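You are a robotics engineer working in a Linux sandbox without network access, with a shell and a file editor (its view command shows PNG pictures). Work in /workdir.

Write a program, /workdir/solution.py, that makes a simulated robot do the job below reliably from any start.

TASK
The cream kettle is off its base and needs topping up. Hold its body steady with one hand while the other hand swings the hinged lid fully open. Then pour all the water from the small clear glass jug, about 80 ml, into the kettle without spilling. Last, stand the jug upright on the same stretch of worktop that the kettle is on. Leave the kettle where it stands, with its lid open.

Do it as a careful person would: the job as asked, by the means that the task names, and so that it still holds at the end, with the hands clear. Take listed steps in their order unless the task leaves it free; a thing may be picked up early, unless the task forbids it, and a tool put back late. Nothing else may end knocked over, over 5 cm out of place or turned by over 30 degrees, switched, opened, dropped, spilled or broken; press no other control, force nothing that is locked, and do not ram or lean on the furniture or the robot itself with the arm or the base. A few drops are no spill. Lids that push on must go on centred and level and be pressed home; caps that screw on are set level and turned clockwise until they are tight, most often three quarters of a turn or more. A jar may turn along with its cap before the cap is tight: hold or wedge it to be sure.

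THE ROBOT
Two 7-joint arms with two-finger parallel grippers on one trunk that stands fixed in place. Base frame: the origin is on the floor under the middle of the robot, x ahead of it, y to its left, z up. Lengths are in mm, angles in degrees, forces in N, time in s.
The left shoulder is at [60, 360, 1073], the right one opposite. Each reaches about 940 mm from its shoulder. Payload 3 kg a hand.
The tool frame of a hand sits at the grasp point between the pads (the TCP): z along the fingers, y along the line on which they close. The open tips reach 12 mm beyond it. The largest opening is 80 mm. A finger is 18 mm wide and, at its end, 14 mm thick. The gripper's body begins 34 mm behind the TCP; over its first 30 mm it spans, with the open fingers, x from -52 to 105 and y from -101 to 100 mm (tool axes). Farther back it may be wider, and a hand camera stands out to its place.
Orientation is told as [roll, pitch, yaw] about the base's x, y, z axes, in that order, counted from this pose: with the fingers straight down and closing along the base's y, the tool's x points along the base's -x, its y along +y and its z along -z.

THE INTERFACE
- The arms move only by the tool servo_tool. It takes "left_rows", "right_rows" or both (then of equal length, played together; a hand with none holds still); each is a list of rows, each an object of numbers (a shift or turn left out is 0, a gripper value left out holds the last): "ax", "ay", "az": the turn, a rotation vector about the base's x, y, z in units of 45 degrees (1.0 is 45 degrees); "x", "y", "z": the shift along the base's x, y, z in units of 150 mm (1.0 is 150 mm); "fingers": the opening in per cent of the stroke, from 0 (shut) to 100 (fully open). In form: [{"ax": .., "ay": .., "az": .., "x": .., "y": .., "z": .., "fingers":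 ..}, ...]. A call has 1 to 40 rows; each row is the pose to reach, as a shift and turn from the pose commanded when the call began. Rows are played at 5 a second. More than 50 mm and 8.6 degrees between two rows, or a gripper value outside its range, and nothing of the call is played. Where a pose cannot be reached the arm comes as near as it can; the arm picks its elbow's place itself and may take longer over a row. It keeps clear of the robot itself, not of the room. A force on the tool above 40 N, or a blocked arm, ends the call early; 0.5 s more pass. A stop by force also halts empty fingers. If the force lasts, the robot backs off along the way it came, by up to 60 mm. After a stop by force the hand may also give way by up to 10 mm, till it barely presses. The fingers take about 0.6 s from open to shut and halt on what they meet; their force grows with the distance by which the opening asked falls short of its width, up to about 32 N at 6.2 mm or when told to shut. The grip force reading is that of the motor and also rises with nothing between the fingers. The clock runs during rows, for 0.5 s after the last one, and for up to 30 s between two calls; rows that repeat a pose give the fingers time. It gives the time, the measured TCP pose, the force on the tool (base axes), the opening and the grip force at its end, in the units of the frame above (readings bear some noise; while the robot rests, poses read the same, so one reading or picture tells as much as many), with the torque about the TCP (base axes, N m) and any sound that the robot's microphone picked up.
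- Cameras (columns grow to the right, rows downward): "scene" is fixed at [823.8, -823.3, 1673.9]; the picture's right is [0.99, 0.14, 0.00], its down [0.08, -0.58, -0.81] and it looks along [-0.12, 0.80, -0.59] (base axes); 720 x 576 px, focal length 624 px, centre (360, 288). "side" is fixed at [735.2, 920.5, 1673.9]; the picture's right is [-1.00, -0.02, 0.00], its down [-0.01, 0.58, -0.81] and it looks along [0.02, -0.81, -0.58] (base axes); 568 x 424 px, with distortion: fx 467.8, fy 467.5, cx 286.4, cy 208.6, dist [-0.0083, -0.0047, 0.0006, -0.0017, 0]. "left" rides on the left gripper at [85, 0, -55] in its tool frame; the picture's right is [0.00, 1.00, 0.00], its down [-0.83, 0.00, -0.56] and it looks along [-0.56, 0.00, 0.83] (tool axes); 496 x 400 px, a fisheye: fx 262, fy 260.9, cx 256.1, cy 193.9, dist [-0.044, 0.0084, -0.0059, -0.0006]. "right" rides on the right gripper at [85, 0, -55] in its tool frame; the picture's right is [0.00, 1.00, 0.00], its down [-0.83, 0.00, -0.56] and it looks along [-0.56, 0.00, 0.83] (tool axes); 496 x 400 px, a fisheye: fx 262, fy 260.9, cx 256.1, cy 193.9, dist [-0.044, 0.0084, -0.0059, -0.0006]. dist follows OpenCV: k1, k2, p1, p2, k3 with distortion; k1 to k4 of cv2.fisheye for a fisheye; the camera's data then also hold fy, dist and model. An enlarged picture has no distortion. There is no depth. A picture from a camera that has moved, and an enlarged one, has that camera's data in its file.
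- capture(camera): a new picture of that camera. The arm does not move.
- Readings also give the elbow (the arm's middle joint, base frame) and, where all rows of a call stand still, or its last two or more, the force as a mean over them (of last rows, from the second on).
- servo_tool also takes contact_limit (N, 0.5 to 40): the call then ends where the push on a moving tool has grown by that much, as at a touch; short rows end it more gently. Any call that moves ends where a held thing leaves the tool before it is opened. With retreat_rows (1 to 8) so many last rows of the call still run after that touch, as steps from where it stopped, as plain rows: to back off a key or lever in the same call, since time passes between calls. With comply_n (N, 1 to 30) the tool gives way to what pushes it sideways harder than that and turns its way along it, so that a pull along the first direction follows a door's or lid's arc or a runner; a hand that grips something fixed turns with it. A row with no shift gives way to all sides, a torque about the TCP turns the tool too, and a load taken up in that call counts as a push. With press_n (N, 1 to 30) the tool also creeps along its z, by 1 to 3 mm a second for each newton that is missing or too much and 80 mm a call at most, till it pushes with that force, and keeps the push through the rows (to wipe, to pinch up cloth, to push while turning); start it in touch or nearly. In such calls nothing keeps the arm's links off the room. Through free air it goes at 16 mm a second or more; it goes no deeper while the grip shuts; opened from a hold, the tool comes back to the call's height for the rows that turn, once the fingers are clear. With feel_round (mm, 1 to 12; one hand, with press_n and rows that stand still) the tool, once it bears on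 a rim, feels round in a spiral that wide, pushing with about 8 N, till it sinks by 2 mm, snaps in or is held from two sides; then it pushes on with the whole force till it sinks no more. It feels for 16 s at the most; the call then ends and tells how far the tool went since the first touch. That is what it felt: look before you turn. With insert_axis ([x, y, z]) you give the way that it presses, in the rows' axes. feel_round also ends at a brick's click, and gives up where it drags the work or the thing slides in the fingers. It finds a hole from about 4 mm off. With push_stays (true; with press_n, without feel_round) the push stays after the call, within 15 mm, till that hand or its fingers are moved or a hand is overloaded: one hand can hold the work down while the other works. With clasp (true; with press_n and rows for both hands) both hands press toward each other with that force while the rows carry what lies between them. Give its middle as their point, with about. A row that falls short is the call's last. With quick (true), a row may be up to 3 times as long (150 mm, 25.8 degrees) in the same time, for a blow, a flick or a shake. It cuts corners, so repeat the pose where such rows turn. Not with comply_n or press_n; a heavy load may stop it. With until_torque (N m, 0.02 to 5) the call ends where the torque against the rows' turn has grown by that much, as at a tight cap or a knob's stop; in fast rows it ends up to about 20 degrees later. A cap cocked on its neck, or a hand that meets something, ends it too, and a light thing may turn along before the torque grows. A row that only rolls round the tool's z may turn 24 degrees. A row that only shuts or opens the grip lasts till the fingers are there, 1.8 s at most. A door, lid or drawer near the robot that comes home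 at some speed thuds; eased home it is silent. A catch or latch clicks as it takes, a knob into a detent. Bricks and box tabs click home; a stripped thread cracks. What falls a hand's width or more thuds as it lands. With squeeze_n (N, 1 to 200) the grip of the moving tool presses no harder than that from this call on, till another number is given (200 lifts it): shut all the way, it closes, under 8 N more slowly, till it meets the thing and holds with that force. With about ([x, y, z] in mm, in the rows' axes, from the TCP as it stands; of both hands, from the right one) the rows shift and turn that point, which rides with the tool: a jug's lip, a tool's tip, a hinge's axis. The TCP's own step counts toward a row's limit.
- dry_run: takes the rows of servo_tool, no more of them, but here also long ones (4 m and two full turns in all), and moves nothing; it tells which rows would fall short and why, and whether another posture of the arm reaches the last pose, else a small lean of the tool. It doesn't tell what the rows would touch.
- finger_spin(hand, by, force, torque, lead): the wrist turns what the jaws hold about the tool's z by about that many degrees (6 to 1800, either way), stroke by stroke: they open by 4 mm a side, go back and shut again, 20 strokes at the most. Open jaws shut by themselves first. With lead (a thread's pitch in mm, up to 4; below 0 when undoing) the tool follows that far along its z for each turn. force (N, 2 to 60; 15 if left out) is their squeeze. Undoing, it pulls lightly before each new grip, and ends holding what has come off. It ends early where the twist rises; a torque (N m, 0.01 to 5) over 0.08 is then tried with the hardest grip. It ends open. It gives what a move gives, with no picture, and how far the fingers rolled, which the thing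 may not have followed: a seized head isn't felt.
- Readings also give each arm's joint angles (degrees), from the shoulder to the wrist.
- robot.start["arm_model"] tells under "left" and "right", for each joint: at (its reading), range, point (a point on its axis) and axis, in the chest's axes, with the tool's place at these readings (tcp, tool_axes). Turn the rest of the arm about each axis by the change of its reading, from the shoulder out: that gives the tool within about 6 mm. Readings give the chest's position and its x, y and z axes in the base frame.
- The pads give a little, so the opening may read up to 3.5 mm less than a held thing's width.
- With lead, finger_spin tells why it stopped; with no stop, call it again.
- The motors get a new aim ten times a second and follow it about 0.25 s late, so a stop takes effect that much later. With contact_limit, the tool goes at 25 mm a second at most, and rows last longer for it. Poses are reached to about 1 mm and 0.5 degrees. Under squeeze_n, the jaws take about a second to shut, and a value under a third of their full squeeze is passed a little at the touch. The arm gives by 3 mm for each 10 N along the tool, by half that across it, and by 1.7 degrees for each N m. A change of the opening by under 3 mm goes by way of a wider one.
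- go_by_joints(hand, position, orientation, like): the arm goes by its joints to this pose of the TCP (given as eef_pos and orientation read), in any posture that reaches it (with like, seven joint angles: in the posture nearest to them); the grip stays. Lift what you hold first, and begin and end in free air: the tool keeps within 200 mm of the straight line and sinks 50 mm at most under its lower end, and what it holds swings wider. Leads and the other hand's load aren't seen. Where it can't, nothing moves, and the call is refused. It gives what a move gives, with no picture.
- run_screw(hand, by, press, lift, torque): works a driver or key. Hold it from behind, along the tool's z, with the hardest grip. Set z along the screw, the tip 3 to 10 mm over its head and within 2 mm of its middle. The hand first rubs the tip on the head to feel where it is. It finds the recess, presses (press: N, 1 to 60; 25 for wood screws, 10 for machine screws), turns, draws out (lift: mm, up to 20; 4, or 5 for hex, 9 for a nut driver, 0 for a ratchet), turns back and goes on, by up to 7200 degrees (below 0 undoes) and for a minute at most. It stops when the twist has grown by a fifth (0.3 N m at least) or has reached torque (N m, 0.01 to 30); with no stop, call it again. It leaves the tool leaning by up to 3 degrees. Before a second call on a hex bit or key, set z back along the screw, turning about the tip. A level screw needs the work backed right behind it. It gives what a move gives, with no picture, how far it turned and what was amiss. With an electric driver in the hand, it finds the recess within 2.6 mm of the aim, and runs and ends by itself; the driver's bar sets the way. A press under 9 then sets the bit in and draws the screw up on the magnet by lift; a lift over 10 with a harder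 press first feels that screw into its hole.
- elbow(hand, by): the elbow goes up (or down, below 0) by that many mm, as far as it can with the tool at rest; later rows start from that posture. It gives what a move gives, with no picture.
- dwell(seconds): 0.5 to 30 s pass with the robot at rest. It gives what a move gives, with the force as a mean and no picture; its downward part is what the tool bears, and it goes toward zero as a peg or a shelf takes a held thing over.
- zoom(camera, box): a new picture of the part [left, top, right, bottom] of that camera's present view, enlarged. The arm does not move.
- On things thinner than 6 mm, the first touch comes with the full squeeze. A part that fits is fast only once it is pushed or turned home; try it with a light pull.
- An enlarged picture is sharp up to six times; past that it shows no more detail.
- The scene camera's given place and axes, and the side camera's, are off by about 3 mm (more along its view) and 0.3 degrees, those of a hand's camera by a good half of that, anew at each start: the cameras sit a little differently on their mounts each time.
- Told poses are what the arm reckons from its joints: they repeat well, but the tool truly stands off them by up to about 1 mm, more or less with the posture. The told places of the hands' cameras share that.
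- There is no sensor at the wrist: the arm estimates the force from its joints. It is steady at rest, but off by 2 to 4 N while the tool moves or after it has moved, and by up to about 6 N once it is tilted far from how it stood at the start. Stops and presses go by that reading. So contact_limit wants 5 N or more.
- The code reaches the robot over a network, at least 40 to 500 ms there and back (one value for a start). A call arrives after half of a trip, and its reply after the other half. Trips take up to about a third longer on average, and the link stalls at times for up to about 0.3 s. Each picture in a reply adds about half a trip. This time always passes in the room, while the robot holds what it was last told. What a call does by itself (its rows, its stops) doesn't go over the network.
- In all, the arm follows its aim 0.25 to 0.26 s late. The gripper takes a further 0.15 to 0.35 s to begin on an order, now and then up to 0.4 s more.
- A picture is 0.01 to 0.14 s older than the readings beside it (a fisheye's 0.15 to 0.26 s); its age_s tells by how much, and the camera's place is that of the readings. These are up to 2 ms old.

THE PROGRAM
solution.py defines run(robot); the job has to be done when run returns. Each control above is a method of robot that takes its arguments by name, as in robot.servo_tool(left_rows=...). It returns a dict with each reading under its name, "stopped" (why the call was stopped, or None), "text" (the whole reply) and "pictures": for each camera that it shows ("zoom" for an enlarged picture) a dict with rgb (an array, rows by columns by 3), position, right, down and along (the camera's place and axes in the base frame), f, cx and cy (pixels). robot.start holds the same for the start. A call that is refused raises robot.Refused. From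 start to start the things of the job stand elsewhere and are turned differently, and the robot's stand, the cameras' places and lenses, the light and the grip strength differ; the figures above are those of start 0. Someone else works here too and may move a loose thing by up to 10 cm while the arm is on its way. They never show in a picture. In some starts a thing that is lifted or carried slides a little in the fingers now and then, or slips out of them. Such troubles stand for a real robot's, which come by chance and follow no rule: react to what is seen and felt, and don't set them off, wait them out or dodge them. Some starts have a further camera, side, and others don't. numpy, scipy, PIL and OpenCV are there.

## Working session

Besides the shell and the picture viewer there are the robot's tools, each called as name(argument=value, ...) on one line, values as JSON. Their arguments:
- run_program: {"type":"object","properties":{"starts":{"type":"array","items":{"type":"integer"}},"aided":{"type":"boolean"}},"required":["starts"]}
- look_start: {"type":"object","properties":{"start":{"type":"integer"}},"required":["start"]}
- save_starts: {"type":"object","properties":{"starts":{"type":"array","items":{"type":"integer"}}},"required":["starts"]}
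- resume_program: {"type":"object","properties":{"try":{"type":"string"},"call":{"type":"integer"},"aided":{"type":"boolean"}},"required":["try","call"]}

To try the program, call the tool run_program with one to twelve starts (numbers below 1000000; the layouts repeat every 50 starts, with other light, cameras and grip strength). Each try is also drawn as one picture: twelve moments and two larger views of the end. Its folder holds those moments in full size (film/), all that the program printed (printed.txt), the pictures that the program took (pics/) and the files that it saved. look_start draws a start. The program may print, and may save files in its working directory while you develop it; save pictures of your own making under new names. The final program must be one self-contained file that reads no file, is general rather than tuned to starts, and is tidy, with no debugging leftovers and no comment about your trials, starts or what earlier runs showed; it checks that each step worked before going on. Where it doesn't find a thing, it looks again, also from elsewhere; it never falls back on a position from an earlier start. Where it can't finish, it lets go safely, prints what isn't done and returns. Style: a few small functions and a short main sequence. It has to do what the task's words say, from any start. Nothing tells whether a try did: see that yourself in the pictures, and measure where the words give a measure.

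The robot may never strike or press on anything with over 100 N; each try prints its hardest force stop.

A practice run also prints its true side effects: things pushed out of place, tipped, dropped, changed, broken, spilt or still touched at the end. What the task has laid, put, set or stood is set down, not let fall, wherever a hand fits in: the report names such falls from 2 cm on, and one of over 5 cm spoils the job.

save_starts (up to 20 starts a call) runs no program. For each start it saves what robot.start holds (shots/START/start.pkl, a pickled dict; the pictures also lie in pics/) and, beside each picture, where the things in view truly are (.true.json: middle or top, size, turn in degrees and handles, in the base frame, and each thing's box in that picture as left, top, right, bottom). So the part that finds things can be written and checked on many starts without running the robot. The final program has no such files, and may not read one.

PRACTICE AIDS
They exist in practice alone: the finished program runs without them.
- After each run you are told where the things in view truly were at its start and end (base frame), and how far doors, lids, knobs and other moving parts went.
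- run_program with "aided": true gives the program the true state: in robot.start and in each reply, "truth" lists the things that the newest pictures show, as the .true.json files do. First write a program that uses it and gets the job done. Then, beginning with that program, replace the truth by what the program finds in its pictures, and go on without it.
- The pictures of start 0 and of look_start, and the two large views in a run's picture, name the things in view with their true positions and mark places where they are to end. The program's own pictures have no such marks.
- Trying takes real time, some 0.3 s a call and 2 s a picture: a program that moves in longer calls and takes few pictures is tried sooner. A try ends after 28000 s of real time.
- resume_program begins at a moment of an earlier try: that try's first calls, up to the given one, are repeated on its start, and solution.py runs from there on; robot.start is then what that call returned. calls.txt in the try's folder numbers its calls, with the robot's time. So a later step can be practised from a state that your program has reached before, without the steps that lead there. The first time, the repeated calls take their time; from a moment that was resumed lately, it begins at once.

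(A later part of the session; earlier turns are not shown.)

```bash
cd /workdir && cat parts/10_head.py parts/30_plan.py
```

```text
"""Open a kettle's lid with two hands, pour a jug of water in and stand the jug down.

Lengths are in mm and angles in degrees; poses are 4 x 4 matrices in the base frame.
The kettle's and the jug's frames sit in the middle of the foot, x toward the handle.
The worktop's frame sits in the middle of its stretch, x toward the wall, y toward the sink.
"""
from collections import namedtuple

import cv2
import numpy as np
from scipy.spatial.transform import Rotation

X, Y, Z = np.eye(3)
inv, norm = np.linalg.inv, np.linalg.norm
rng = np.random.default_rng(0)

TRIES = 10
WORKTOP_HEIGHT = 910
STRETCH = np.array([596, 747])
KETTLE_RIM = 196
HINGE = np.array([60., 0, 199])
KNOB = np.array([-14., 0, 222.5])
SPOUT = np.array([-76., 0, 195])
SWITCH = np.array([[53., -93, 22], [59, -104, 22]])
LID_OPEN = 81
KETTLE_HANDLE = np.array([[64., 0, 178], [90, 0, 180], [104, 0, 177], [115, 0, 168], [121, 0, 153],
                          [126, 0, 76], [123, 0, 58], [111, 0, 46], [80, 0, 36]])
JUG_WAIST = 79.5
JUG_LIP = np.array([33., 0, 99])
JUG_HANDLE = np.array([[32, 0, 73], [38, 0, 78.5], [45, 0, 80], [53, 0, 77], [58, 0, 69],
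                       [59.5, 0, 58], [57, 0, 46], [52, 0, 36], [45, 0, 29]])

# The opening on the way in, the least and the greatest width of the part, and the squeeze in N.
Grip = namedtuple("Grip", "opening least most force")
HANDLE_GRIP, SPOUT_GRIP = Grip(56, 18, 29, 200), Grip(36, 3, 19, 200)
KNOB_GRIP, JUG_GRIP = Grip(56, 19, 27, 13), Grip(80, 58, 69, 200)


class Trouble(Exception):
    """A step did not work; the text says what is amiss."""


def check(condition, complaint):
    if not condition:
        raise Trouble(complaint)


# ---------------------------------------------------------------- geometry

def unit(v):
    return v / (norm(v, axis=-1, keepdims=True) + 1e-12)


def shift(way, by=1.0):
    offset = np.asarray(by, float)[..., None] * way
    pose = np.tile(np.eye(4), offset.shape[:-1] + (1, 1))
    pose[..., :3, 3] = offset
    return pose


def turn(axis, by=1.0):
    vector = np.asarray(by, float)[..., None] * axis
    pose = np.tile(np.eye(4), (vector.size // 3, 1, 1))
    pose[:, :3, :3] = Rotation.from_rotvec(vector.reshape(-1, 3), degrees=True).as_matrix()
    return pose.reshape(vector.shape[:-1] + (4, 4))


def place(pose, points):
    return (pose[..., :3, :3] @ np.asarray(points, float)[..., None])[..., 0] + pose[..., :3, 3]


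def change(start, goal):
    """The shift and the rotation vector, in base axes, that lead from one pose to another."""
    rotation = goal[..., :3, :3] @ start[..., :3, :3].swapaxes(-1, -2)
    return goal[..., :3, 3] - start[..., :3, 3], Rotation.from_matrix(rotation).as_rotvec(degrees=True)


def standing(x, y, yaw):
    return shift(X, x) @ shift(Y, y) @ shift(Z, WORKTOP_HEIGHT) @ turn(Z, yaw)


def bearing(vector):
    return np.degrees(np.arctan2(vector[..., 1], vector[..., 0]))


def heading(pose):
    return bearing(pose[..., 0])


def lean(pose):
    return np.degrees(np.arccos(pose[..., 2, 2].clip(-1, 1)))


def wrap(angle):
    return (angle + 180) % 360 - 180


def ring(radius, height, count=24, span=180):
    angles = (np.arange(count) + 0.5) * 2 * span / count - span
    return place(turn(Z, angles), [radius, 0, height])


def lid_swing(angle):
    return shift(HINGE) @ turn(Y, angle) @ shift(-HINGE)


# ---------------------------------------------------------------- obstacles

def solid(pose, foot, top, radius=0, padding=0):
    """A cylinder between two points of a frame, padded all round."""
    foot, top = place(pose, foot), place(pose, top)
    return (foot + top) / 2, unit(top - foot), norm(top - foot) / 2, radius, padding


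def clearance(centres, radii, solids):
    """The least distance between each set of balls and the solids."""
    least = np.full(centres.shape[:-1], np.inf)
    squares = (centres ** 2).sum(-1)
    for middle, axis, half, radius, padding in solids:
        along = centres @ axis - middle @ axis
        across = np.sqrt(abs(squares - centres @ (2 * middle) + middle @ middle - along ** 2))
        outside = np.maximum(across - radius, 0) ** 2 + np.maximum(abs(along) - half, 0) ** 2
        least = np.minimum(least, np.sqrt(outside) - padding)
    return (least - radii).min(-1)


def room_solids(worktop):
    return [solid(worktop, -900 * Z, 0 * Z, 3000),
            solid(worktop, 295 * X, 900 * X, 3000),                      # back wall
            solid(worktop, -1000 * Y, -1900 * Y, 3000),                  # side wall
            solid(worktop, [255, -247, 150], [310, -247, 150], 60),      # plug
            solid(worktop, [150, 680, 0], [150, 680, 370], 120)]         # tap


def kettle_solids(kettle):
    body = [solid(kettle, 0 * Z, top * Z, radius) for top, radius in ((80, 78), (145, 72), (KETTLE_RIM, 64))]
    bends = KETTLE_HANDLE[[0, 2, 4, 6, 8]]
    handle = [solid(kettle, a, b, padding=12) for a, b in zip(bends, bends[1:])]
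    spout = solid(kettle, [-60, 0, 170], [-60, 0, KETTLE_RIM], 21)
    switch = solid(kettle, SWITCH[0] * Z, SWITCH[1], padding=24)
    return body + handle + [spout, switch]


def lid_solids(kettle, angle):
    lid = kettle @ lid_swing(angle)
    return [solid(lid, [3, 0, 194], [3, 0, 207], 58), solid(lid, KNOB - 15 * Z, KNOB + 5 * Z, 12)]


def jug_solids(jug):
    """The belly, the neck and then the parts of the handle."""
    bends = JUG_HANDLE[[1, 3, 5, 7]]
    handle = [solid(jug, a, b, padding=7) for a, b in zip(bends, bends[1:])]
    return [solid(jug, 0 * Z, 60 * Z, 43), solid(jug, 0 * Z, 100 * Z, 34)] + handle


# ---------------------------------------------------------------- the arms' model

HAND_BALLS = np.array([(0, y, z, 23) for y in np.linspace(-82, 82, 9) for z in (-55, -88)]
                      + [(0, 0, -135, 50), (0, 65, -130, 28), (0, -65, -130, 28), (0, 80, -108, 26),
                         (0, -80, -108, 26), (-38, 0, -58, 21), (-38, 0, -74, 21),
                         (93, 0, -67, 20), (62, 0, -83, 12), (42, 0, -91, 12)])
TRUNK = [solid(np.eye(4), -900 * X, 150 * X, 3000)] + [
    solid(shift(Y, y), 60 * X, 60 * X + 1450 * Z, 150) for y in (-360, 360)]
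LOOKOUTS = np.array([(420, 390, 1430, -25), (530, 170, 1400, 0), (610, 290, 1390, -40)])    # x, y, z, yaw on the left
JUG_BALLS = np.array([(0, 0, 33, 44), (0, 0, 80, 39), (48, 0, 68, 17), (48, 0, 45, 15)])


def finger_balls(gap):
    return np.array([(0, side * (gap / 2 + out), z, 7) for side in (-1, 1) for out, z in ((7, 0), (17, -22))])


def jug_balls(grasp):
    return np.c_[place(inv(grasp), JUG_BALLS[:, :3]), JUG_BALLS[:, 3]]


class Chain:
    """An arm's kinematics and shape, for many postures at once."""

    def __init__(self, start, side):
        model, mirror = start["arm_model"][side], 1 if side == "left" else -1
        chest = shift(np.array(start["chest position"]))
        chest[:3, :3] = np.transpose(start["chest axes"])
        tool = shift(np.array(model["tcp"]))
        tool[:3, :3] = Rotation.from_matrix(np.transpose(model["tool_axes"])).as_matrix()
        self.tool, self.reference = chest @ tool, np.array(model["at"])
        self.points, self.axes = place(chest, model["point"]), unit(model["axis"] @ chest[:3, :3].T)
        self.low, self.high = (np.array(model["range"]) + [6, -6]).T
        self.low[3], self.high[3], self.high[5] = 36, 160, 155    # neither stretched nor folded up
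        self.ball_links, self.ball_centres, self.ball_radii = map(np.array, zip(*self.link_balls(mirror)))
        x, y, z, yaw = (LOOKOUTS * [1, mirror, 1, mirror]).T
        self.lookouts = self.solve(shift(np.c_[x, y, z]) @ turn(Z, yaw) @ turn(Y, 162),
                                   np.tile([0, -20, 0, 85, 0, 110, 0], (len(x), 1)), 20)[0]
        self.rest = self.lookouts[0]

    def link_balls(self, mirror):
        """Link, centre and radius of the balls that cover the arm; the forearm bends out to one side."""
        shoulder, bend, elbow, wrist, _, flange = self.points[1:]
        upper, fore, aside = unit(bend - shoulder), -mirror * self.axes[4], -mirror * self.axes[5]
        forearm = (290, 0, 64), (220, 0, 60), (170, 45, 50), (120, 80, 40), (60, 88, 42), (0, 78, 58), (0, 5, 62)
        return ([(1, shoulder + by * upper, 70) for by in (0, 90, 180, 250)]
                + [(2, elbow + by * self.axes[3], 64) for by in (-50, 50)]
                + [(4, wrist - back * fore + out * aside, radius) for back, out, radius in forearm]
                + [(5, flange - by * self.tool[:3, 2], 52) for by in (65, 105, 145)])

    def links(self, joints):
        angles = np.radians(joints - self.reference)[..., None, None]
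        cross = np.cross(np.eye(3), self.axes[:, None])
        twist = np.zeros((7, 4, 4))
        twist[:, :3, :3], twist[:, :3, 3] = cross, np.cross(self.points, self.axes)
        links = np.eye(4) + np.sin(angles) * twist + (1 - np.cos(angles)) * (twist @ twist)
        for i in range(1, 7):
            links[..., i, :, :] = links[..., i - 1, :, :] @ links[..., i, :, :]
        return links

    def pose(self, joints):
        return self.links(joints)[..., 6, :, :] @ self.tool

    def balls(self, joints, extra):
        """Centres and radii of the arm's balls; the extra ones are given in the tool's frame."""
        links, hand = self.links(joints), np.r_[HAND_BALLS, extra]
        tool = links[..., 6, :, :] @ self.tool
        centres = (place(links[..., self.ball_links, :, :], self.ball_centres),
                   hand[:, :3] @ tool[..., :3, :3].swapaxes(-1, -2) + tool[..., None, :3, 3])
        return np.concatenate(centres, -2), np.r_[self.ball_radii, hand[:, 3]]

    def room(self, joints, extra, solids):
        centres, radii = self.balls(joints, extra)
        hand = len(self.ball_radii)
        return np.minimum(clearance(centres, radii, solids), clearance(centres[..., hand:, :], radii[hand:], TRUNK))

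    def solve(self, goals, joints, steps, ease=0.0):
        """Postures for the goals by least joint motion, and which of them reach their goal."""
        for left in range(steps, -1, -1):
            links = self.links(joints)
            tool = links[:, 6] @ self.tool
            offset, rotation = change(tool, goals)
            error = np.c_[offset / 300, np.radians(rotation)]
            size = norm(error, axis=1, keepdims=True)
            if not left:
                return joints, size[:, 0] < 0.003
            axes = (links[..., :3, :3] @ self.axes[..., None])[..., 0]
            levers = (tool[:, None, :3, 3] - place(links, self.points)) / 300
            columns = np.concatenate([np.cross(axes, levers), axes], 2)
            rows = columns.swapaxes(1, 2)
            drift = -ease * (left > 4) * self.travel(joints)[..., None] ** 5
            wanted = (error / np.maximum(1, 2 * size))[..., None] - rows @ drift
            step = drift + columns @ np.linalg.solve(rows @ columns + 1e-3 * np.eye(6), wanted)
            joints = np.clip(joints + np.degrees(step[..., 0]), self.low, self.high)

    def travel(self, joints):
        return (2 * joints - self.low - self.high) / (self.high - self.low)

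    def strain(self, joints):
        away = ((joints - self.rest) / [110, 130, 110, 200, 200, 250, 400]) ** 2
        return (self.travel(joints) ** 10 + away).sum(-1)

    def follow(self, paths, seeds=None, ease=0.1):
        """The numbers of the paths that the tool can follow, and the postures along each."""
        if seeds is None:
            seeds = self.rest + rng.normal(size=(len(paths), 7)) * [25, 15, 30, 10, 50, 20, 90]
        joints, good = self.solve(paths[:, 0], np.clip(seeds, self.low, self.high), 25, ease)
        kept, tracks = np.flatnonzero(good), joints[good, None]
        for step in range(1, paths.shape[1]):
            joints, good = self.solve(paths[kept, step], tracks[:, -1], 4)
            good &= abs(joints - tracks[:, -1]).max(1) < 28
            kept, tracks = kept[good], np.concatenate([tracks, joints[:, None]], 1)[good]
        return kept, tracks


# ---------------------------------------------------------------- planning

Way = namedtuple("Way", "cost number path joints")
GRIP = 3    # the place in a path at which the approach ends and the fingers shut
TILTS = np.linspace(0, 124, 13)
FLOWING = TILTS > 70
STREAM = [solid(np.eye(4), 0 * Z, end) for end in ([8, 0, -130], [45, 0, -130], [18, 0, -25])]


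def crowding(room, least=6):
    """The cost of passing obstacles at that distance."""
    return np.where(room < least, np.inf, 4 * np.exp(np.minimum(least - room, 0) / 10))


def ranked(chain, paths, costs, extra, solids, seeds=None):
    """Cost, path and postures of each path that is in reach and clear, best first."""
    kept, tracks = chain.follow(paths, seeds)
    room = chain.room(tracks, extra, solids).min(1)
    costs = costs[kept] + chain.strain(tracks).max(1) + crowding(room)
    return [Way(costs[i], kept[i], paths[kept[i]], tracks[i]) for i in np.argsort(costs) if np.isfinite(costs[i])]


def approach(grasps, length):
    return grasps[..., None, :, :] @ shift(Z, np.linspace(-length, 0, GRIP + 1))


def either_way(count):
    return turn(Z, rng.choice([0, 180], count))


def viewing_plans(chain, target, solids, count):
    """Postures from which the hand's camera has a free, steep view of a point."""
    slant, (around, roll) = rng.uniform(0, 40, count), rng.uniform(-180, 180, (2, count))
    camera = shift(np.array([85, 0, -55])) @ turn(Y, -24)
    poses = shift(target) @ turn(Z, around) @ turn(Y, 180 - slant) @ turn(Z, roll) @ shift(Z, -250) @ inv(camera)
    sight = np.c_[place(camera, np.outer([60, 110, 160], Z)), [30, 35, 40]]
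    ways = ranked(chain, poses[:, None], (slant / 25) ** 2, np.r_[finger_balls(80), sight], solids)
    return [(way.cost, way.joints[0]) for way in ways]


def handle_paths(count):
    """Random ways to take the kettle by its handle, in its frame, and their costs."""
    at = rng.choice([1.3, 2, 2.5, 3, 3.5, 4.1, 4.2, 4.35, 4.5, 4.7], count)
    point, ahead, behind = (np.transpose([np.interp(at + by, range(9), line) for line in KETTLE_HANDLE.T])
                            for by in (0, 0.3, -0.3))
    bend = np.degrees(np.arctan2(*(behind - ahead).T[::2]))
    around, slant = rng.uniform(-100, 100, count), rng.uniform(-50, 50, count)
    grasps = shift(point) @ turn(Y, bend) @ turn(Z, around) @ turn(Y, slant - 90) @ either_way(count)
    return approach(grasps, 75), (around / 90) ** 2 + (slant / 70) ** 2 + 0.4 * (at < 4)


def spout_paths(count):
    """Random ways to pinch the kettle's wall at the spout, one finger inside and one under it."""
    slant, aside = rng.uniform(58, 68, count), rng.uniform(-8, 8, count)
    grasps = shift(SPOUT) @ turn(Z, aside) @ turn(Y, 180 - slant) @ turn(Z, 90) @ either_way(count)
    return approach(grasps, 60), 2 + ((slant - 62) / 8) ** 2 + (aside / 10) ** 2


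def lid_paths(count):
    """Random ways to take the knob, swing the lid up and draw back; the knob rolls between the pads."""
    first, last = rng.uniform(-45, 40, count), rng.uniform(-5, 70, count)
    poses = (shift(place(lid_swing(np.linspace(0, LID_OPEN, 9)), KNOB))
             @ turn(Y, 180 + np.linspace(first, last, 9).T) @ either_way(count)[:, None] @ shift(Z, -3))
    paths = np.concatenate([approach(poses[:, 0], 60)[:, :GRIP], poses, poses[:, -1:] @ shift(Z, [-25, -50])], 1)
    rolled = LID_OPEN - last + first
    return paths, (first / 50) ** 2 + (rolled / 100) ** 2 + ((LID_OPEN - last) / 90) ** 8


def arm_solids(chain, joints, gap=80):
    return [(centre, Z, 0, 0, radius) for centre, radius in zip(*chain.balls(joints, finger_balls(gap)))]


def lid_plans(holder, opener, kettle, solids, count):
    """Pairs of a hold on the kettle and a swing of the lid that keep clear of each other."""
    solids = solids + kettle_solids(kettle) + lid_solids(kettle, 0)
    paths, costs = lid_paths(count)
    swings = ranked(opener, kettle @ paths, costs, finger_balls(KNOB_GRIP.opening), solids)
    swings = swings[:30] + swings[30::max(1, len(swings) // 50)]
    if not swings:
        return []
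    solids = solids + lid_solids(kettle, LID_OPEN)
    paths, costs = handle_paths(3 * count)
    holds = ranked(holder, kettle @ paths, costs, finger_balls(HANDLE_GRIP.opening), solids)[:60]
    paths, costs = spout_paths(count // 2)
    holds += ranked(holder, kettle @ paths, costs, np.empty((0, 4)), solids)[:30]
    centres, radii = opener.balls(np.array([swing.joints for swing in swings]), finger_balls(KNOB_GRIP.opening))
    plans = []
    for hold in holds:
        room = clearance(centres, radii, arm_solids(holder, hold.joints[-1], 24)).min(1)
        costs = hold.cost + np.array([swing.cost for swing in swings]) + crowding(room, 18)
        plans.append((costs.min(), hold, swings[costs.argmin()]))
    return [plan for plan in plans if np.isfinite(plan[0])]


def waist_paths(count):
    """Random ways to take the jug by its waist and lift it, in its frame, the palm just short of the rim."""
    pitch = rng.uniform(5, 55, count)
    short = 34 * np.cos(np.radians(pitch)) + 20 * np.sin(np.radians(pitch)) - 35.5
    grasps = (shift(Z, JUG_WAIST + pitch / 25) @ turn(Z, rng.uniform(-180, 180, count)) @ turn(Y, 90 + pitch)
              @ either_way(count) @ shift(Z, -short))
    return lifting(grasps), ((pitch - 38) / 45) ** 2


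def lifting(grasps):
    return np.concatenate([approach(grasps, 90), shift(Z, [35, 70]) @ grasps[:, None]], 1)


def pour_paths(kettle, grasps):
    """For each grasp, a random way to tip the jug so that the stream misses the hand and lands mid-kettle."""
    count = len(grasps)
    aside, toward = rng.uniform(-90, 90, count), rng.uniform(-180, 180, count)
    height, aim = rng.uniform(45, 125, count), rng.uniform([-16, -9, 0], [3, 9, 0], (count, 3))
    lip = bearing(grasps[..., 2]) + aside
    tipping = turn(Y, TILTS) @ (shift(-JUG_LIP) @ turn(Z, -lip) @ grasps)[:, None]
    heights = KETTLE_RIM + height[:, None] + (200 - height[:, None]) * (1 - TILTS / 72).clip(0)
    under_lip = kettle @ shift(aim) @ turn(Z, toward) @ shift(X, -2.3 * np.sqrt(height))
    paths = under_lip[:, None] @ shift(Z, heights) @ tipping
    hand = np.r_[HAND_BALLS, finger_balls(63)]
    dry = clearance(place(tipping[:, FLOWING, None], hand[:, :3]), hand[:, 3], STREAM).min(1)
    over_handle = np.exp(-(wrap(lip) / 35) ** 2)
    return paths, ((height / 65) ** 2 + ((abs(aside) - 70) / 60) ** 2 + (norm(aim + 5 * X, axis=1) / 16) ** 2
                   + over_handle + crowding(dry, 10) / 2)


def pour_plans(chain, kettle, grasps, seeds, solids):
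    """Ways to pour with these grasps, each with the number of its grasp, best first."""
    paths, costs = pour_paths(kettle, grasps)
    near = kettle_solids(kettle) + lid_solids(kettle, LID_OPEN)
    jugs = paths @ inv(grasps)[:, None]
    room = np.minimum(clearance(place(paths[:, :, None], HAND_BALLS[:, :3]), HAND_BALLS[:, 3], near),
                      clearance(place(jugs[:, :, None], JUG_BALLS[:, :3]), JUG_BALLS[:, 3], near)).min(1)
    costs = costs + crowding(room, 10)
    clear = np.flatnonzero(np.isfinite(costs))
    ways = ranked(chain, paths[clear], costs[clear], finger_balls(60), solids + near, seeds[clear])
    return [(clear[way.number], way) for way in ways]


def jug_plans(chain, jug, kettle, solids, count):
    """Ways to pick the jug up that also allow a pour, with their costs."""
    paths, costs = waist_paths(count)
    around = solids + kettle_solids(kettle) + lid_solids(kettle, LID_OPEN) + jug_solids(jug)[2:]
    picks = ranked(chain, jug @ paths, costs, finger_balls(72), around)
    if not picks:
        return []
    picks = [picks[i] for i in (len(picks) * rng.random(5 * count) ** 1.5).astype(int)]
    grasps = inv(jug) @ np.array([pick.path[GRIP] for pick in picks])
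    seeds = np.array([pick.joints[-1] for pick in picks])
    pours = pour_plans(chain, kettle, grasps, seeds + rng.normal(0, 12, seeds.shape), solids)
    return [(picks[i].cost + pour.cost + (abs(pour.joints[0] - seeds[i]).max() / 90) ** 2, picks[i], pour)
            for i, pour in pours]


def on_stretch(worktop, jugs, margin):
    return (abs((inv(worktop) @ jugs)[..., :2, 3]) < STRETCH / 2 - margin).all(-1)


def landing_plans(chain, worktop, jug, grasp, seed, solids, count):
    """Ways to stand the jug well inside the stretch, near where it stood; each is a lift in reverse."""
    moves = shift(rng.normal(0, [1, 1, 0], (count, 3)), rng.uniform(0, 110, count)) @ turn(Z, rng.normal(0, 25, count))
    room = clearance(place((jug @ moves)[:, None], JUG_BALLS[:, :3]), JUG_BALLS[:, 3], solids[1:])
    costs = (norm(moves[:, :3, 3], axis=1) / 120) ** 2 + (heading(moves) / 60) ** 2 + crowding(room, 12)
    costs[~on_stretch(worktop, jug @ moves, 70)] = np.inf
    ways = ranked(chain, lifting(jug @ moves @ grasp), costs, finger_balls(80), solids, np.tile(seed, (count, 1)))
    return [(way.cost, way) for way in ways]


def detours(chain, corners, size):
    """Random variations of routes, with their stops shifted in space, bent at the joints or pulled straight."""
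    stops = corners[:, 1:-1]
    amounts = rng.random((3, len(corners), 1, 1)) ** 2 * rng.random((3,) + stops.shape[:2] + (1,))
    bent = (stops + amounts[0] * ((corners[:, :-2] + corners[:, 2:]) / 2 - stops)
            + amounts[1] * rng.normal(0, 40 * size, (len(corners), 1, 7))).reshape(-1, 7)
    offsets = size * amounts[2] * rng.normal([0, 0, 200], 200, (len(corners), 1, 3))
    stops = chain.solve(shift(offsets.reshape(-1, 3)) @ chain.pose(bent), bent, 3)[0].reshape(stops.shape)
    return np.concatenate([corners[:, :1], stops, corners[:, -1:]], 1)


def route(chain, start, goal, solids, grasp=None):
    """Postures between which the arm can go straight by its joints; a held jug stays upright."""
    extra = finger_balls(80) if grasp is None else jug_balls(grasp)
    ends = chain.room(np.array([start, goal]), extra, solids)
    corners = np.linspace(start, goal, 5)[None]
    for size in [1, 1, 1, 0.7, 0.5, 0.4, 0.3, 0.2, 0.2, 2] * 4:
        joints = np.linspace(corners[:, :-1], corners[:, 1:], 14, axis=2).reshape(len(corners), -1, 7)
        wanted = np.minimum(ends[0] + 0.4 * abs(joints - start).max(-1), ends[1] + 0.4 * abs(joints - goal).max(-1))
        room = chain.room(joints, extra, solids)
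        tilt = 0 * room if grasp is None else lean(chain.pose(joints) @ inv(grasp))
        faults = (np.minimum(wanted - 4, 20) - room).clip(0) + (tilt - 30).clip(0)
        unease = (np.minimum(wanted, 45) - room).clip(0) + (tilt - 12).clip(0)
        best = np.argsort(norm(np.diff(corners, axis=1), axis=2).sum(1) + (5 * faults + 0.3 * unease).sum(1))[:5]
        if not faults[best[0]].any() and (len(corners) == 1 or size > 1):
            return corners[best[0], 1:] if size > 1 else [goal]
        corners = np.r_[corners[best], detours(chain, corners[rng.choice(best, 70)], size)]
    raise Trouble("there is no free way for the arm")
```

```bash
cd /workdir && cat parts/40_arm.py parts/50_steps.py; cat syn.py nl.py feas.py
```

```text
# ---------------------------------------------------------------- moving the arms

class Arm:
    """One arm of the robot; the newest readings are shared by both."""

    def __init__(self, robot, side, readings):
        self.robot, self.side, self.readings = robot, side, readings
        self.chain = Chain(robot.start, side)
        self.grasp = None           # the tool's pose in the jug's frame while it carries the jug
        self.lift_posture = None    # the joint angles with which it lifted the jug
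        self.firm_gaps = 0, 0       # the openings between which its hold is unchanged
        self.way_out = 0            # how far the hand has to draw back before it can move freely

    def reading(self, name):
        return np.array(self.readings[f"{self.side}_{name}"])

    @property
    def joints(self):
        return self.reading("joint angles")

    @property
    def gap(self):
        return float(self.reading("finger_gap"))

    @property
    def pose(self):
        roll, pitch, yaw = self.reading("orientation")
        return shift(self.reading("eef_pos")) @ turn(Z, yaw) @ turn(Y, pitch) @ turn(X, roll) @ turn(Y, 180)

    def distance(self, pose):
        return norm(change(self.pose, pose)[0])

    def servo(self, rows, **options):
        self.readings.update(self.robot.servo_tool(**{f"{self.side}_rows": rows}, **options))
        return not self.readings["stopped"]

    def pause(self, seconds):
        self.readings.update(self.robot.dwell(seconds=seconds))

    def set_fingers(self, gap, force=200):
        self.servo([{"fingers": gap / 0.8}] * 3, squeeze_n=force)

    def slide(self, goals, speed=100, spin=30, **options):
        """Move the tool straight from goal to goal (mm/s, degrees/s); tells whether it arrived."""
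        poses, last = [], self.pose
        for goal in np.reshape(goals, (-1, 4, 4)):
            offset, rotation = change(last, goal)
            count = max(1, round(5 * max(norm(offset) / speed, norm(rotation) / spin) + 0.3))
            parts = np.arange(1, count + 1) / count
            poses += list(shift(offset, parts) @ shift(last[:3, 3]) @ turn(rotation, parts)
                          @ shift(-last[:3, 3]) @ last)
            last = goal
        for first in range(0, len(poses), 40):
            offsets, rotations = change(self.pose, np.array(poses[first:first + 40]))
            rows = [dict(zip(("x", "y", "z", "ax", "ay", "az"), row))
                    for row in np.c_[offsets / 150, rotations / 45].tolist()]
            if not self.servo(rows, **options):
                return False
        offset, rotation = change(self.pose, last)
        return norm(offset) < 5 and norm(rotation) < 3

    def swing(self, corners):
        """Go through these postures, in legs short enough to keep to the planned way."""
        for corner in corners:
            legs = 1 + int(abs((corner - self.joints) * [1, 1, 1, 1, 0.7, 0.7, 0.3]).max() / 45)
            for joints in np.linspace(self.joints, corner, legs + 1)[1:]:
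                goal = self.chain.pose(joints)
                angles = Rotation.from_matrix((goal @ turn(Y, 180))[:3, :3]).as_euler("xyz", degrees=True)
                try:
                    self.readings.update(self.robot.go_by_joints(
                        hand=self.side, position=goal[:3, 3].tolist(), orientation=angles.tolist(),
                        like=joints.tolist()))
                    arrived = not self.readings["stopped"]
                except self.robot.Refused:
                    arrived = self.slide(self.chain.pose(np.linspace(self.joints, joints, 5)[1:]))
                check(arrived, f"the {self.side} arm was stopped on its way")

    def take(self, path, grip):
        """Go in along the path and shut the fingers on a part of the expected width."""
        self.set_fingers(grip.opening)
        self.way_out = norm(change(path[0], path[GRIP])[0])
        check(self.slide(path[:GRIP + 1], contact_limit=15), f"the {self.side} hand met something on its way in")
        self.set_fingers(max(grip.least - 4, 0), grip.force)
        check(grip.least < self.gap < grip.most, f"the {self.side} hand missed its hold")
        self.firm_gaps = grip.least, self.gap + 0.45

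    def holds_firmly(self):
        """False once the thing has left the fingers or slid on to a wider part of itself."""
        return self.firm_gaps[0] < self.gap < self.firm_gaps[1]

    def let_go(self):
        if self.way_out:
            self.set_fingers(min(self.gap + 28, 80))
            self.slide(self.pose @ shift(Z, -self.way_out), speed=70)
        self.grasp, self.way_out = None, 0


# ---------------------------------------------------------------- keeping track of the kitchen

class Kitchen:
    """The arms, the cameras and what was last seen of the things."""

    def __init__(self, robot):
        readings = dict(robot.start)
        self.arms = [Arm(robot, side, readings) for side in ("left", "right")]
        self.eyes = Eyes(robot, self.arms)
        self.worktop = self.kettle = self.jug = None
        self.fixtures = []
        self.lid_open = self.jug_empty = self.jug_placed = False

    def find(self, views, outline, coarsest, count):
        guesses = scattered(self.worktop @ shift(Y, 40), 300, 430, 180, count)
        return fit(views, outline, guesses, coarsest, coarsest / 3, on_worktop)

    def survey(self):
        """Find all things anew and see how far the job has come."""
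        views = self.eyes.overview()
        if self.worktop is None:
            self.worktop = find_worktop(views)
        self.fixtures = room_solids(self.worktop) + [
            solid(self.find(views, outline, 21, 2000), 0 * Z, height * Z, radius)
            for outline, radius, height in BYSTANDERS.values()]
        guess = self.find(views, OPEN_KETTLE if self.lid_open else SHUT_KETTLE, 16, 5000)
        kettle = sight_kettle(views, guess, self.lid_open)
        check(kettle.sure, "the kettle isn't seen")
        self.kettle, self.lid_open = kettle, kettle.outline is OPEN_KETTLE
        jug = Sighting(views, JUG, self.find(views, JUG, 12, 9000))
        check(jug.sure, "the jug isn't seen standing")
        self.jug = jug
        self.jug_empty = self.jug_empty and not holds_water(self.eyes.inspect_jug(views, jug.pose))
        self.jug_placed = self.jug_empty and on_stretch(self.worktop, jug.pose, 45)

    def measure(self, thing, top):
        """Sharpen a thing's pose by a close look at that point of it from above."""
        target = place(thing.pose, top)
        joints, arm = best_plan(self.arms, lambda arm, n: viewing_plans(arm.chain, target, self.obstacles(arm), n),
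                                "no hand can look at the thing from above")
        self.go(arm, joints)
        arm.pause(0.5)
        views = [self.eyes.capture(arm.side)]
        seen = (self.eyes.inspect_jug(views, thing.pose) if thing is self.jug
                else Sighting(views, thing.outline, thing.pose))
        check(seen.sure, "a closer look doesn't show the thing where it was")
        thing.pose = seen.pose
        self.go(arm, arm.chain.rest)
        return thing.pose

    def confirm(self, thing, arm, name):
        check(not thing.has_moved(self.eyes.overview(), arm.side), f"the {name} isn't where it was")

    def other(self, arm):
        return self.arms[arm is self.arms[0]]

    def surroundings(self, arm):
        """All that an arm has to avoid, except for the kettle and the jug."""
        other = self.other(arm)
        return self.fixtures + arm_solids(other.chain, other.joints, other.gap)

    def obstacles(self, arm):
        solids = self.surroundings(arm)
        if self.kettle:
            solids += kettle_solids(self.kettle.pose) + lid_solids(self.kettle.pose, LID_OPEN * self.lid_open)
        return solids + (jug_solids(self.jug.pose) if self.jug and arm.grasp is None else [])

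    def go(self, arm, joints):
        if abs(joints - arm.joints).max() > 8:
            arm.swing(route(arm.chain, arm.joints, joints, self.obstacles(arm), arm.grasp))

    def undone(self):
        steps = (("opening the lid", self.lid_open), ("pouring the water", self.jug_empty),
                 ("standing the jug down", self.jug_placed))
        return [name for name, done in steps if not done]


def best_plan(arms, planner, complaint):
    """The parts of the cheapest plan, and its arm; the search widens while it has found only awkward plans."""
    plans = []
    for count, enough in ((700, 7), (1500, 11), (1500, 14), (1500, 0)):
        plans += [(*plan, arm) for arm in arms for plan in planner(arm, count)]
        plans = sorted(plans, key=lambda plan: plan[0])[:1]
        if plans and plans[0][0] < enough:
            break
    check(plans, complaint)
    return plans[0][1:]


# ---------------------------------------------------------------- the job

def open_lid(kitchen):
    """One hand holds the kettle while the other takes the knob and swings the lid up to its stop."""
    kettle = kitchen.measure(kitchen.kettle, [40, 0, KETTLE_RIM])
    solids = kitchen.fixtures + jug_solids(kitchen.jug.pose)
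    hold, swing, holder = best_plan(
        kitchen.arms, lambda arm, n: lid_plans(arm.chain, kitchen.other(arm).chain, kettle, solids, n),
        "the kettle is out of reach for two hands")
    opener, by_spout = kitchen.other(holder), (inv(kettle) @ hold.path[GRIP])[0, 3] < 0
    kitchen.go(holder, hold.joints[0])
    kitchen.confirm(kitchen.kettle, holder, "kettle")
    holder.take(hold.path, SPOUT_GRIP if by_spout else HANDLE_GRIP)
    kitchen.go(opener, swing.joints[0])
    opener.take(swing.path, KNOB_GRIP)
    arc = swing.path[GRIP + 1:-2]
    opener.slide(arc, speed=25, spin=15)
    check(opener.distance(arc[-1]) < 7 and opener.gap > KNOB_GRIP.least, "the lid didn't follow the hand")
    kitchen.lid_open = True
    for arm in (opener, holder):
        arm.let_go()
        kitchen.go(arm, arm.chain.rest)


def pour_water(kitchen):
    """Pick the jug up, empty it into the kettle and stand it down again."""
    jug, kettle = kitchen.measure(kitchen.jug, [10, 0, JUG_LIP[2]]), kitchen.kettle.pose
    pick, pour, arm = best_plan(
        kitchen.arms, lambda arm, n: jug_plans(arm.chain, jug, kettle, kitchen.surroundings(arm), n),
        "the jug is out of reach for a pour")
    kitchen.go(arm, pick.joints[0])
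    kitchen.confirm(kitchen.jug, arm, "jug")
    arm.take(pick.path, JUG_GRIP)
    arm.grasp, arm.lift_posture = inv(jug) @ pick.path[GRIP], pick.joints[-1]
    check(arm.slide(pick.path[GRIP + 1:], speed=35) and arm.holds_firmly(), "the jug slipped as it was lifted")
    if not kitchen.jug_empty:
        tip_jug(kitchen, arm, pour)
    stand_jug(kitchen, arm)


def tip_jug(kitchen, arm, pour):
    """Tip the jug over the kettle, slowly and step by step once the water runs, and right it again."""
    kitchen.go(arm, pour.joints[0])
    check(arm.holds_firmly(), "the jug slipped as it was carried")
    kitchen.confirm(kitchen.kettle, arm, "kettle")
    try:
        check(arm.slide(pour.path[~FLOWING], speed=60, spin=20), "the jug couldn't be tipped")
        for pose in pour.path[FLOWING]:
            check(arm.holds_firmly() and arm.slide(pose, speed=60, spin=10), "the pour was cut short")
        kitchen.jug_empty = True
    finally:
        arm.pause(1)
        reached = norm(change(arm.pose, pour.path)[1], axis=1).argmin()
        arm.slide(pour.path[reached::-1])


def stand_jug(kitchen, arm):
    """Lower the jug on to a free place of the stretch till it touches, and let go."""
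    jug, solids = kitchen.jug.pose, kitchen.obstacles(arm)
    landing, _ = best_plan(
        [arm], lambda arm, n: landing_plans(arm.chain, kitchen.worktop, jug, arm.grasp, arm.lift_posture, solids, n),
        "there is no free place for the jug")
    down, low, high = landing.path[GRIP:]
    kitchen.go(arm, landing.joints[-1])
    arm.slide([high, low], speed=50)
    arm.slide(shift(Z, -1) @ down, speed=15, contact_limit=9)
    kitchen.jug.pose = down @ inv(arm.grasp)
    if arm.distance(down) > (10 if arm.holds_firmly() else 33):
        kitchen.fixtures += jug_solids(kitchen.jug.pose)
        arm.slide(shift(Z, 60) @ high, speed=50)
        raise Trouble("the jug met something above the worktop")
    arm.let_go()


def clear_hands(kitchen):
    """Stand a held jug down, let go of everything and raise the hands, the upper one first."""
    for arm in sorted(kitchen.arms, key=lambda arm: -arm.pose[2, 3]):
        if arm.grasp is not None and arm.gap > JUG_GRIP.least:
            stand_jug(kitchen, arm)
        arm.let_go()
        kitchen.go(arm, arm.chain.rest)


def look_around(kitchen):
    """Survey the worktop, if need be from other places; tells whether everything was found."""
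    for lookout in range(len(LOOKOUTS)):
        for arm in kitchen.arms:
            kitchen.go(arm, arm.chain.lookouts[lookout])
        try:
            kitchen.survey()
        except Trouble as trouble:
            print(f"Setback: {trouble}.")
        else:
            clear_hands(kitchen)
            return True
    return False


def run(robot):
    """Look, do the next step that isn't done yet, and look again."""
    kitchen = Kitchen(robot)
    for tries_left in range(TRIES, -1, -1):
        try:
            clear_hands(kitchen)
            if not (look_around(kitchen) and kitchen.undone() and tries_left):
                break
            if kitchen.lid_open:
                pour_water(kitchen)
            else:
                open_lid(kitchen)
        except (Trouble, robot.Refused) as trouble:
            print(f"Setback: {trouble}.")
    print(f"Not done: {', '.join(kitchen.undone())}." if kitchen.undone() else "Done.")
from feas import *
def make(n):
    r=np.random.default_rng(n)
    while True:
        i,j=r.integers(0,30,2);k=kitchen(i);W,_,_,J=pickle.load(open(f'/tmp/fix{j}.pkl','rb'))
        if abs(heading(W)-heading(k.worktop))>10: continue
        k.kettle.pose=k.kettle.pose@turn(Z,r.uniform(0,360))@shift(X,r.uniform(0,15));k.jug.pose=J@turn(Z,r.uniform(0,360))@shift(X,r.uniform(0,15))
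        if on_stretch(k.worktop,k.jug.pose,15) and clearance(place(k.jug.pose,JUG_BALLS[:,:3]),JUG_BALLS[:,3],k.fixtures[1:]+kettle_solids(k.kettle.pose))>45: return i,j,k
if __name__=='__main__':
  for n in eval(sys.argv[1]):
    i,j,k=make(n);print(n,i,j,study(k),flush=True)
from syn import *
for n in (2,14,26,36,42,82,5,43,91,97,117):
    i,j,k=make(n);K=k.kettle.pose;S=k.fixtures+jug_solids(k.jug.pose)+kettle_solids(K)+lid_solids(K,0);o=[]
    for a in k.arms:
        p,c=lid_paths(1500);o.append((a.side[0],len(a.chain.follow(K@p)[0]),len(ranked(a.chain,K@p,c,finger_balls(56),S))))
        p,c=handle_paths(3000);o.append(len(ranked(a.chain,K@p,c,finger_balls(56),S+lid_solids(K,81))))
        p,c=spout_paths(500);o.append(len(ranked(a.chain,K@p,c,np.empty((0,4)),S+lid_solids(K,81))))
    print(n,K[:2,3].round(),round(heading(K)),o)
print([(*kitchen(s).kettle.pose[:2,3].round().astype(int).tolist(),round(heading(kitchen(s).kettle.pose))) for s in range(30)])
i,j,k=make(21);print(k.kettle.pose[:2,3],heading(k.kettle.pose),k.jug.pose[:2,3],heading(k.jug.pose))
print(np.array(Fake(0).start['arm_model']['left']['range']))
from core import *
from types import SimpleNamespace as NS
import core,dev,pickle,time,sys,os
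def Wt(s):
    t=dev.truth(s)['right sink unit worktop'];return standing(*t['top'][:2],t['yaw']+90)
def desc(pick,pour,J,K):
    g=inv(J)@pick.path[3];j=inv(K)@pour.path[9]@inv(g)
    lip=place(j,ring(33,99,360));lip=lip[lip[:,2].argmin()]
    return f'{pick.cost:.1f}+{pour.cost:.1f} a{np.degrees(np.arcsin(-g[2,2])):.0f} az{np.degrees(np.arctan2(g[1,2],g[0,2])):.0f} cam{"+-"[int(g[2,0]<0)]} h{lip[2]-196:.0f} to{np.degrees(np.arctan2(j[1,2],j[0,2])):.0f} dq{abs(pour.joints[0]-pick.joints[-1]).max():.0f}'
class Fake:
    def __init__(s,n): s.start=pickle.load(open(f'/workdir/shots/{n}/start.pkl','rb'))
    def capture(s,camera): return s.start
    def zoom(s,camera,box): return {'pictures':{'zoom':s.start['pictures'][camera]}}
def kitchen(s,fresh=False):
    k=Kitchen(Fake(s));f=f'/tmp/fix{s}.pkl'
    if fresh or not os.path.exists(f): k.survey();pickle.dump((k.worktop,k.fixtures,k.kettle.pose,k.jug.pose),open(f,'wb'))
    k.worktop,k.fixtures,K,J=pickle.load(open(f,'rb'));k.kettle,k.jug=NS(pose=K),NS(pose=J)
    for a in k.arms: put(a,a.chain.rest)
    return k
def go(k,a,q):
    try: r=route(a.chain,a.joints,q,k.obstacles(a),a.grasp);o=f'{len(r)}:{norm(np.diff(np.r_[[a.joints],r],axis=0),axis=1).sum()/max(1,norm(q-a.joints)):.1f}' if len(r)>1 else '-'
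    except Trouble: o='NOWAY'
    a.readings[a.side+'_joint angles']=q;return o
def put(a,q): a.readings[a.side+'_joint angles']=q
def look(k,thing,top):
    try: q,a=best_plan(k.arms,lambda a,c:viewing_plans(a.chain,place(thing.pose,top),k.obstacles(a),c),'NOLOOK')
    except Trouble: return ' NOLOOK'
    e=place(a.chain.pose(q),[85,0,-55])-place(thing.pose,top)
    return f' V{a.side[0]} {np.degrees(np.arccos(unit(e)[2])):.0f} dq{abs(q-a.joints).max():.0f} '+go(k,a,q)+' '+go(k,a,a.chain.rest)
def study(k):
    K,J=k.kettle.pose,k.jug.pose;t=time.time();out=look(k,k.kettle,[40,0,200])
    try:
        S=k.fixtures+jug_solids(J)
        hold,sw,H=best_plan(k.arms,lambda a,c:lid_plans(a.chain,k.other(a).chain,K,S,c),'nolid');O=k.other(H)
        out+=f' {H.side[0]}{"S" if (inv(K)@hold.path[-1])[0,3]<0 else "H"} {hold.cost:.1f}+{sw.cost:.1f} '+go(k,H,hold.joints[0]);put(H,hold.joints[-1]);out+=' '+go(k,O,sw.joints[0]);put(O,sw.joints[-1]);k.lid_open=True
        out+=' '+go(k,O,O.chain.rest);put(H,hold.joints[0]);out+=' '+go(k,H,H.chain.rest)
    except Trouble as e: out+=' NOLID'
    out+=f' {time.time()-t:.0f}s |';t=time.time();k.lid_open=True;out+=look(k,k.jug,[10,0,100])
    try:
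        pick,pour,A=best_plan(k.arms,lambda a,c:jug_plans(a.chain,J,K,k.surroundings(a),c),'NOJUG')
        out+=f' {A.side[0]} '+desc(pick,pour,J,K)+' '+go(k,A,pick.joints[0]);put(A,pick.joints[-1]);A.grasp=inv(J)@pick.path[3];out+=' '+go(k,A,pour.joints[0])
        l,_=best_plan([A],lambda a,c:landing_plans(A.chain,k.worktop,J,A.grasp,pick.joints[-1],k.obstacles(A),c),'NOLAND')
        out+=f' L{l.cost:.1f} '+go(k,A,l.joints[-1]);k.jug.pose=l.path[3]@inv(A.grasp);A.grasp=None;put(A,l.joints[0]);out+=' '+go(k,A,A.chain.rest)
    except Trouble as e: out+=f' {e}'
    return out+f' {time.time()-t:.0f}s'
if __name__=='__main__':
  for s in eval(sys.argv[1]):
    k=kitchen(s);print(s,study(k),flush=True)
```

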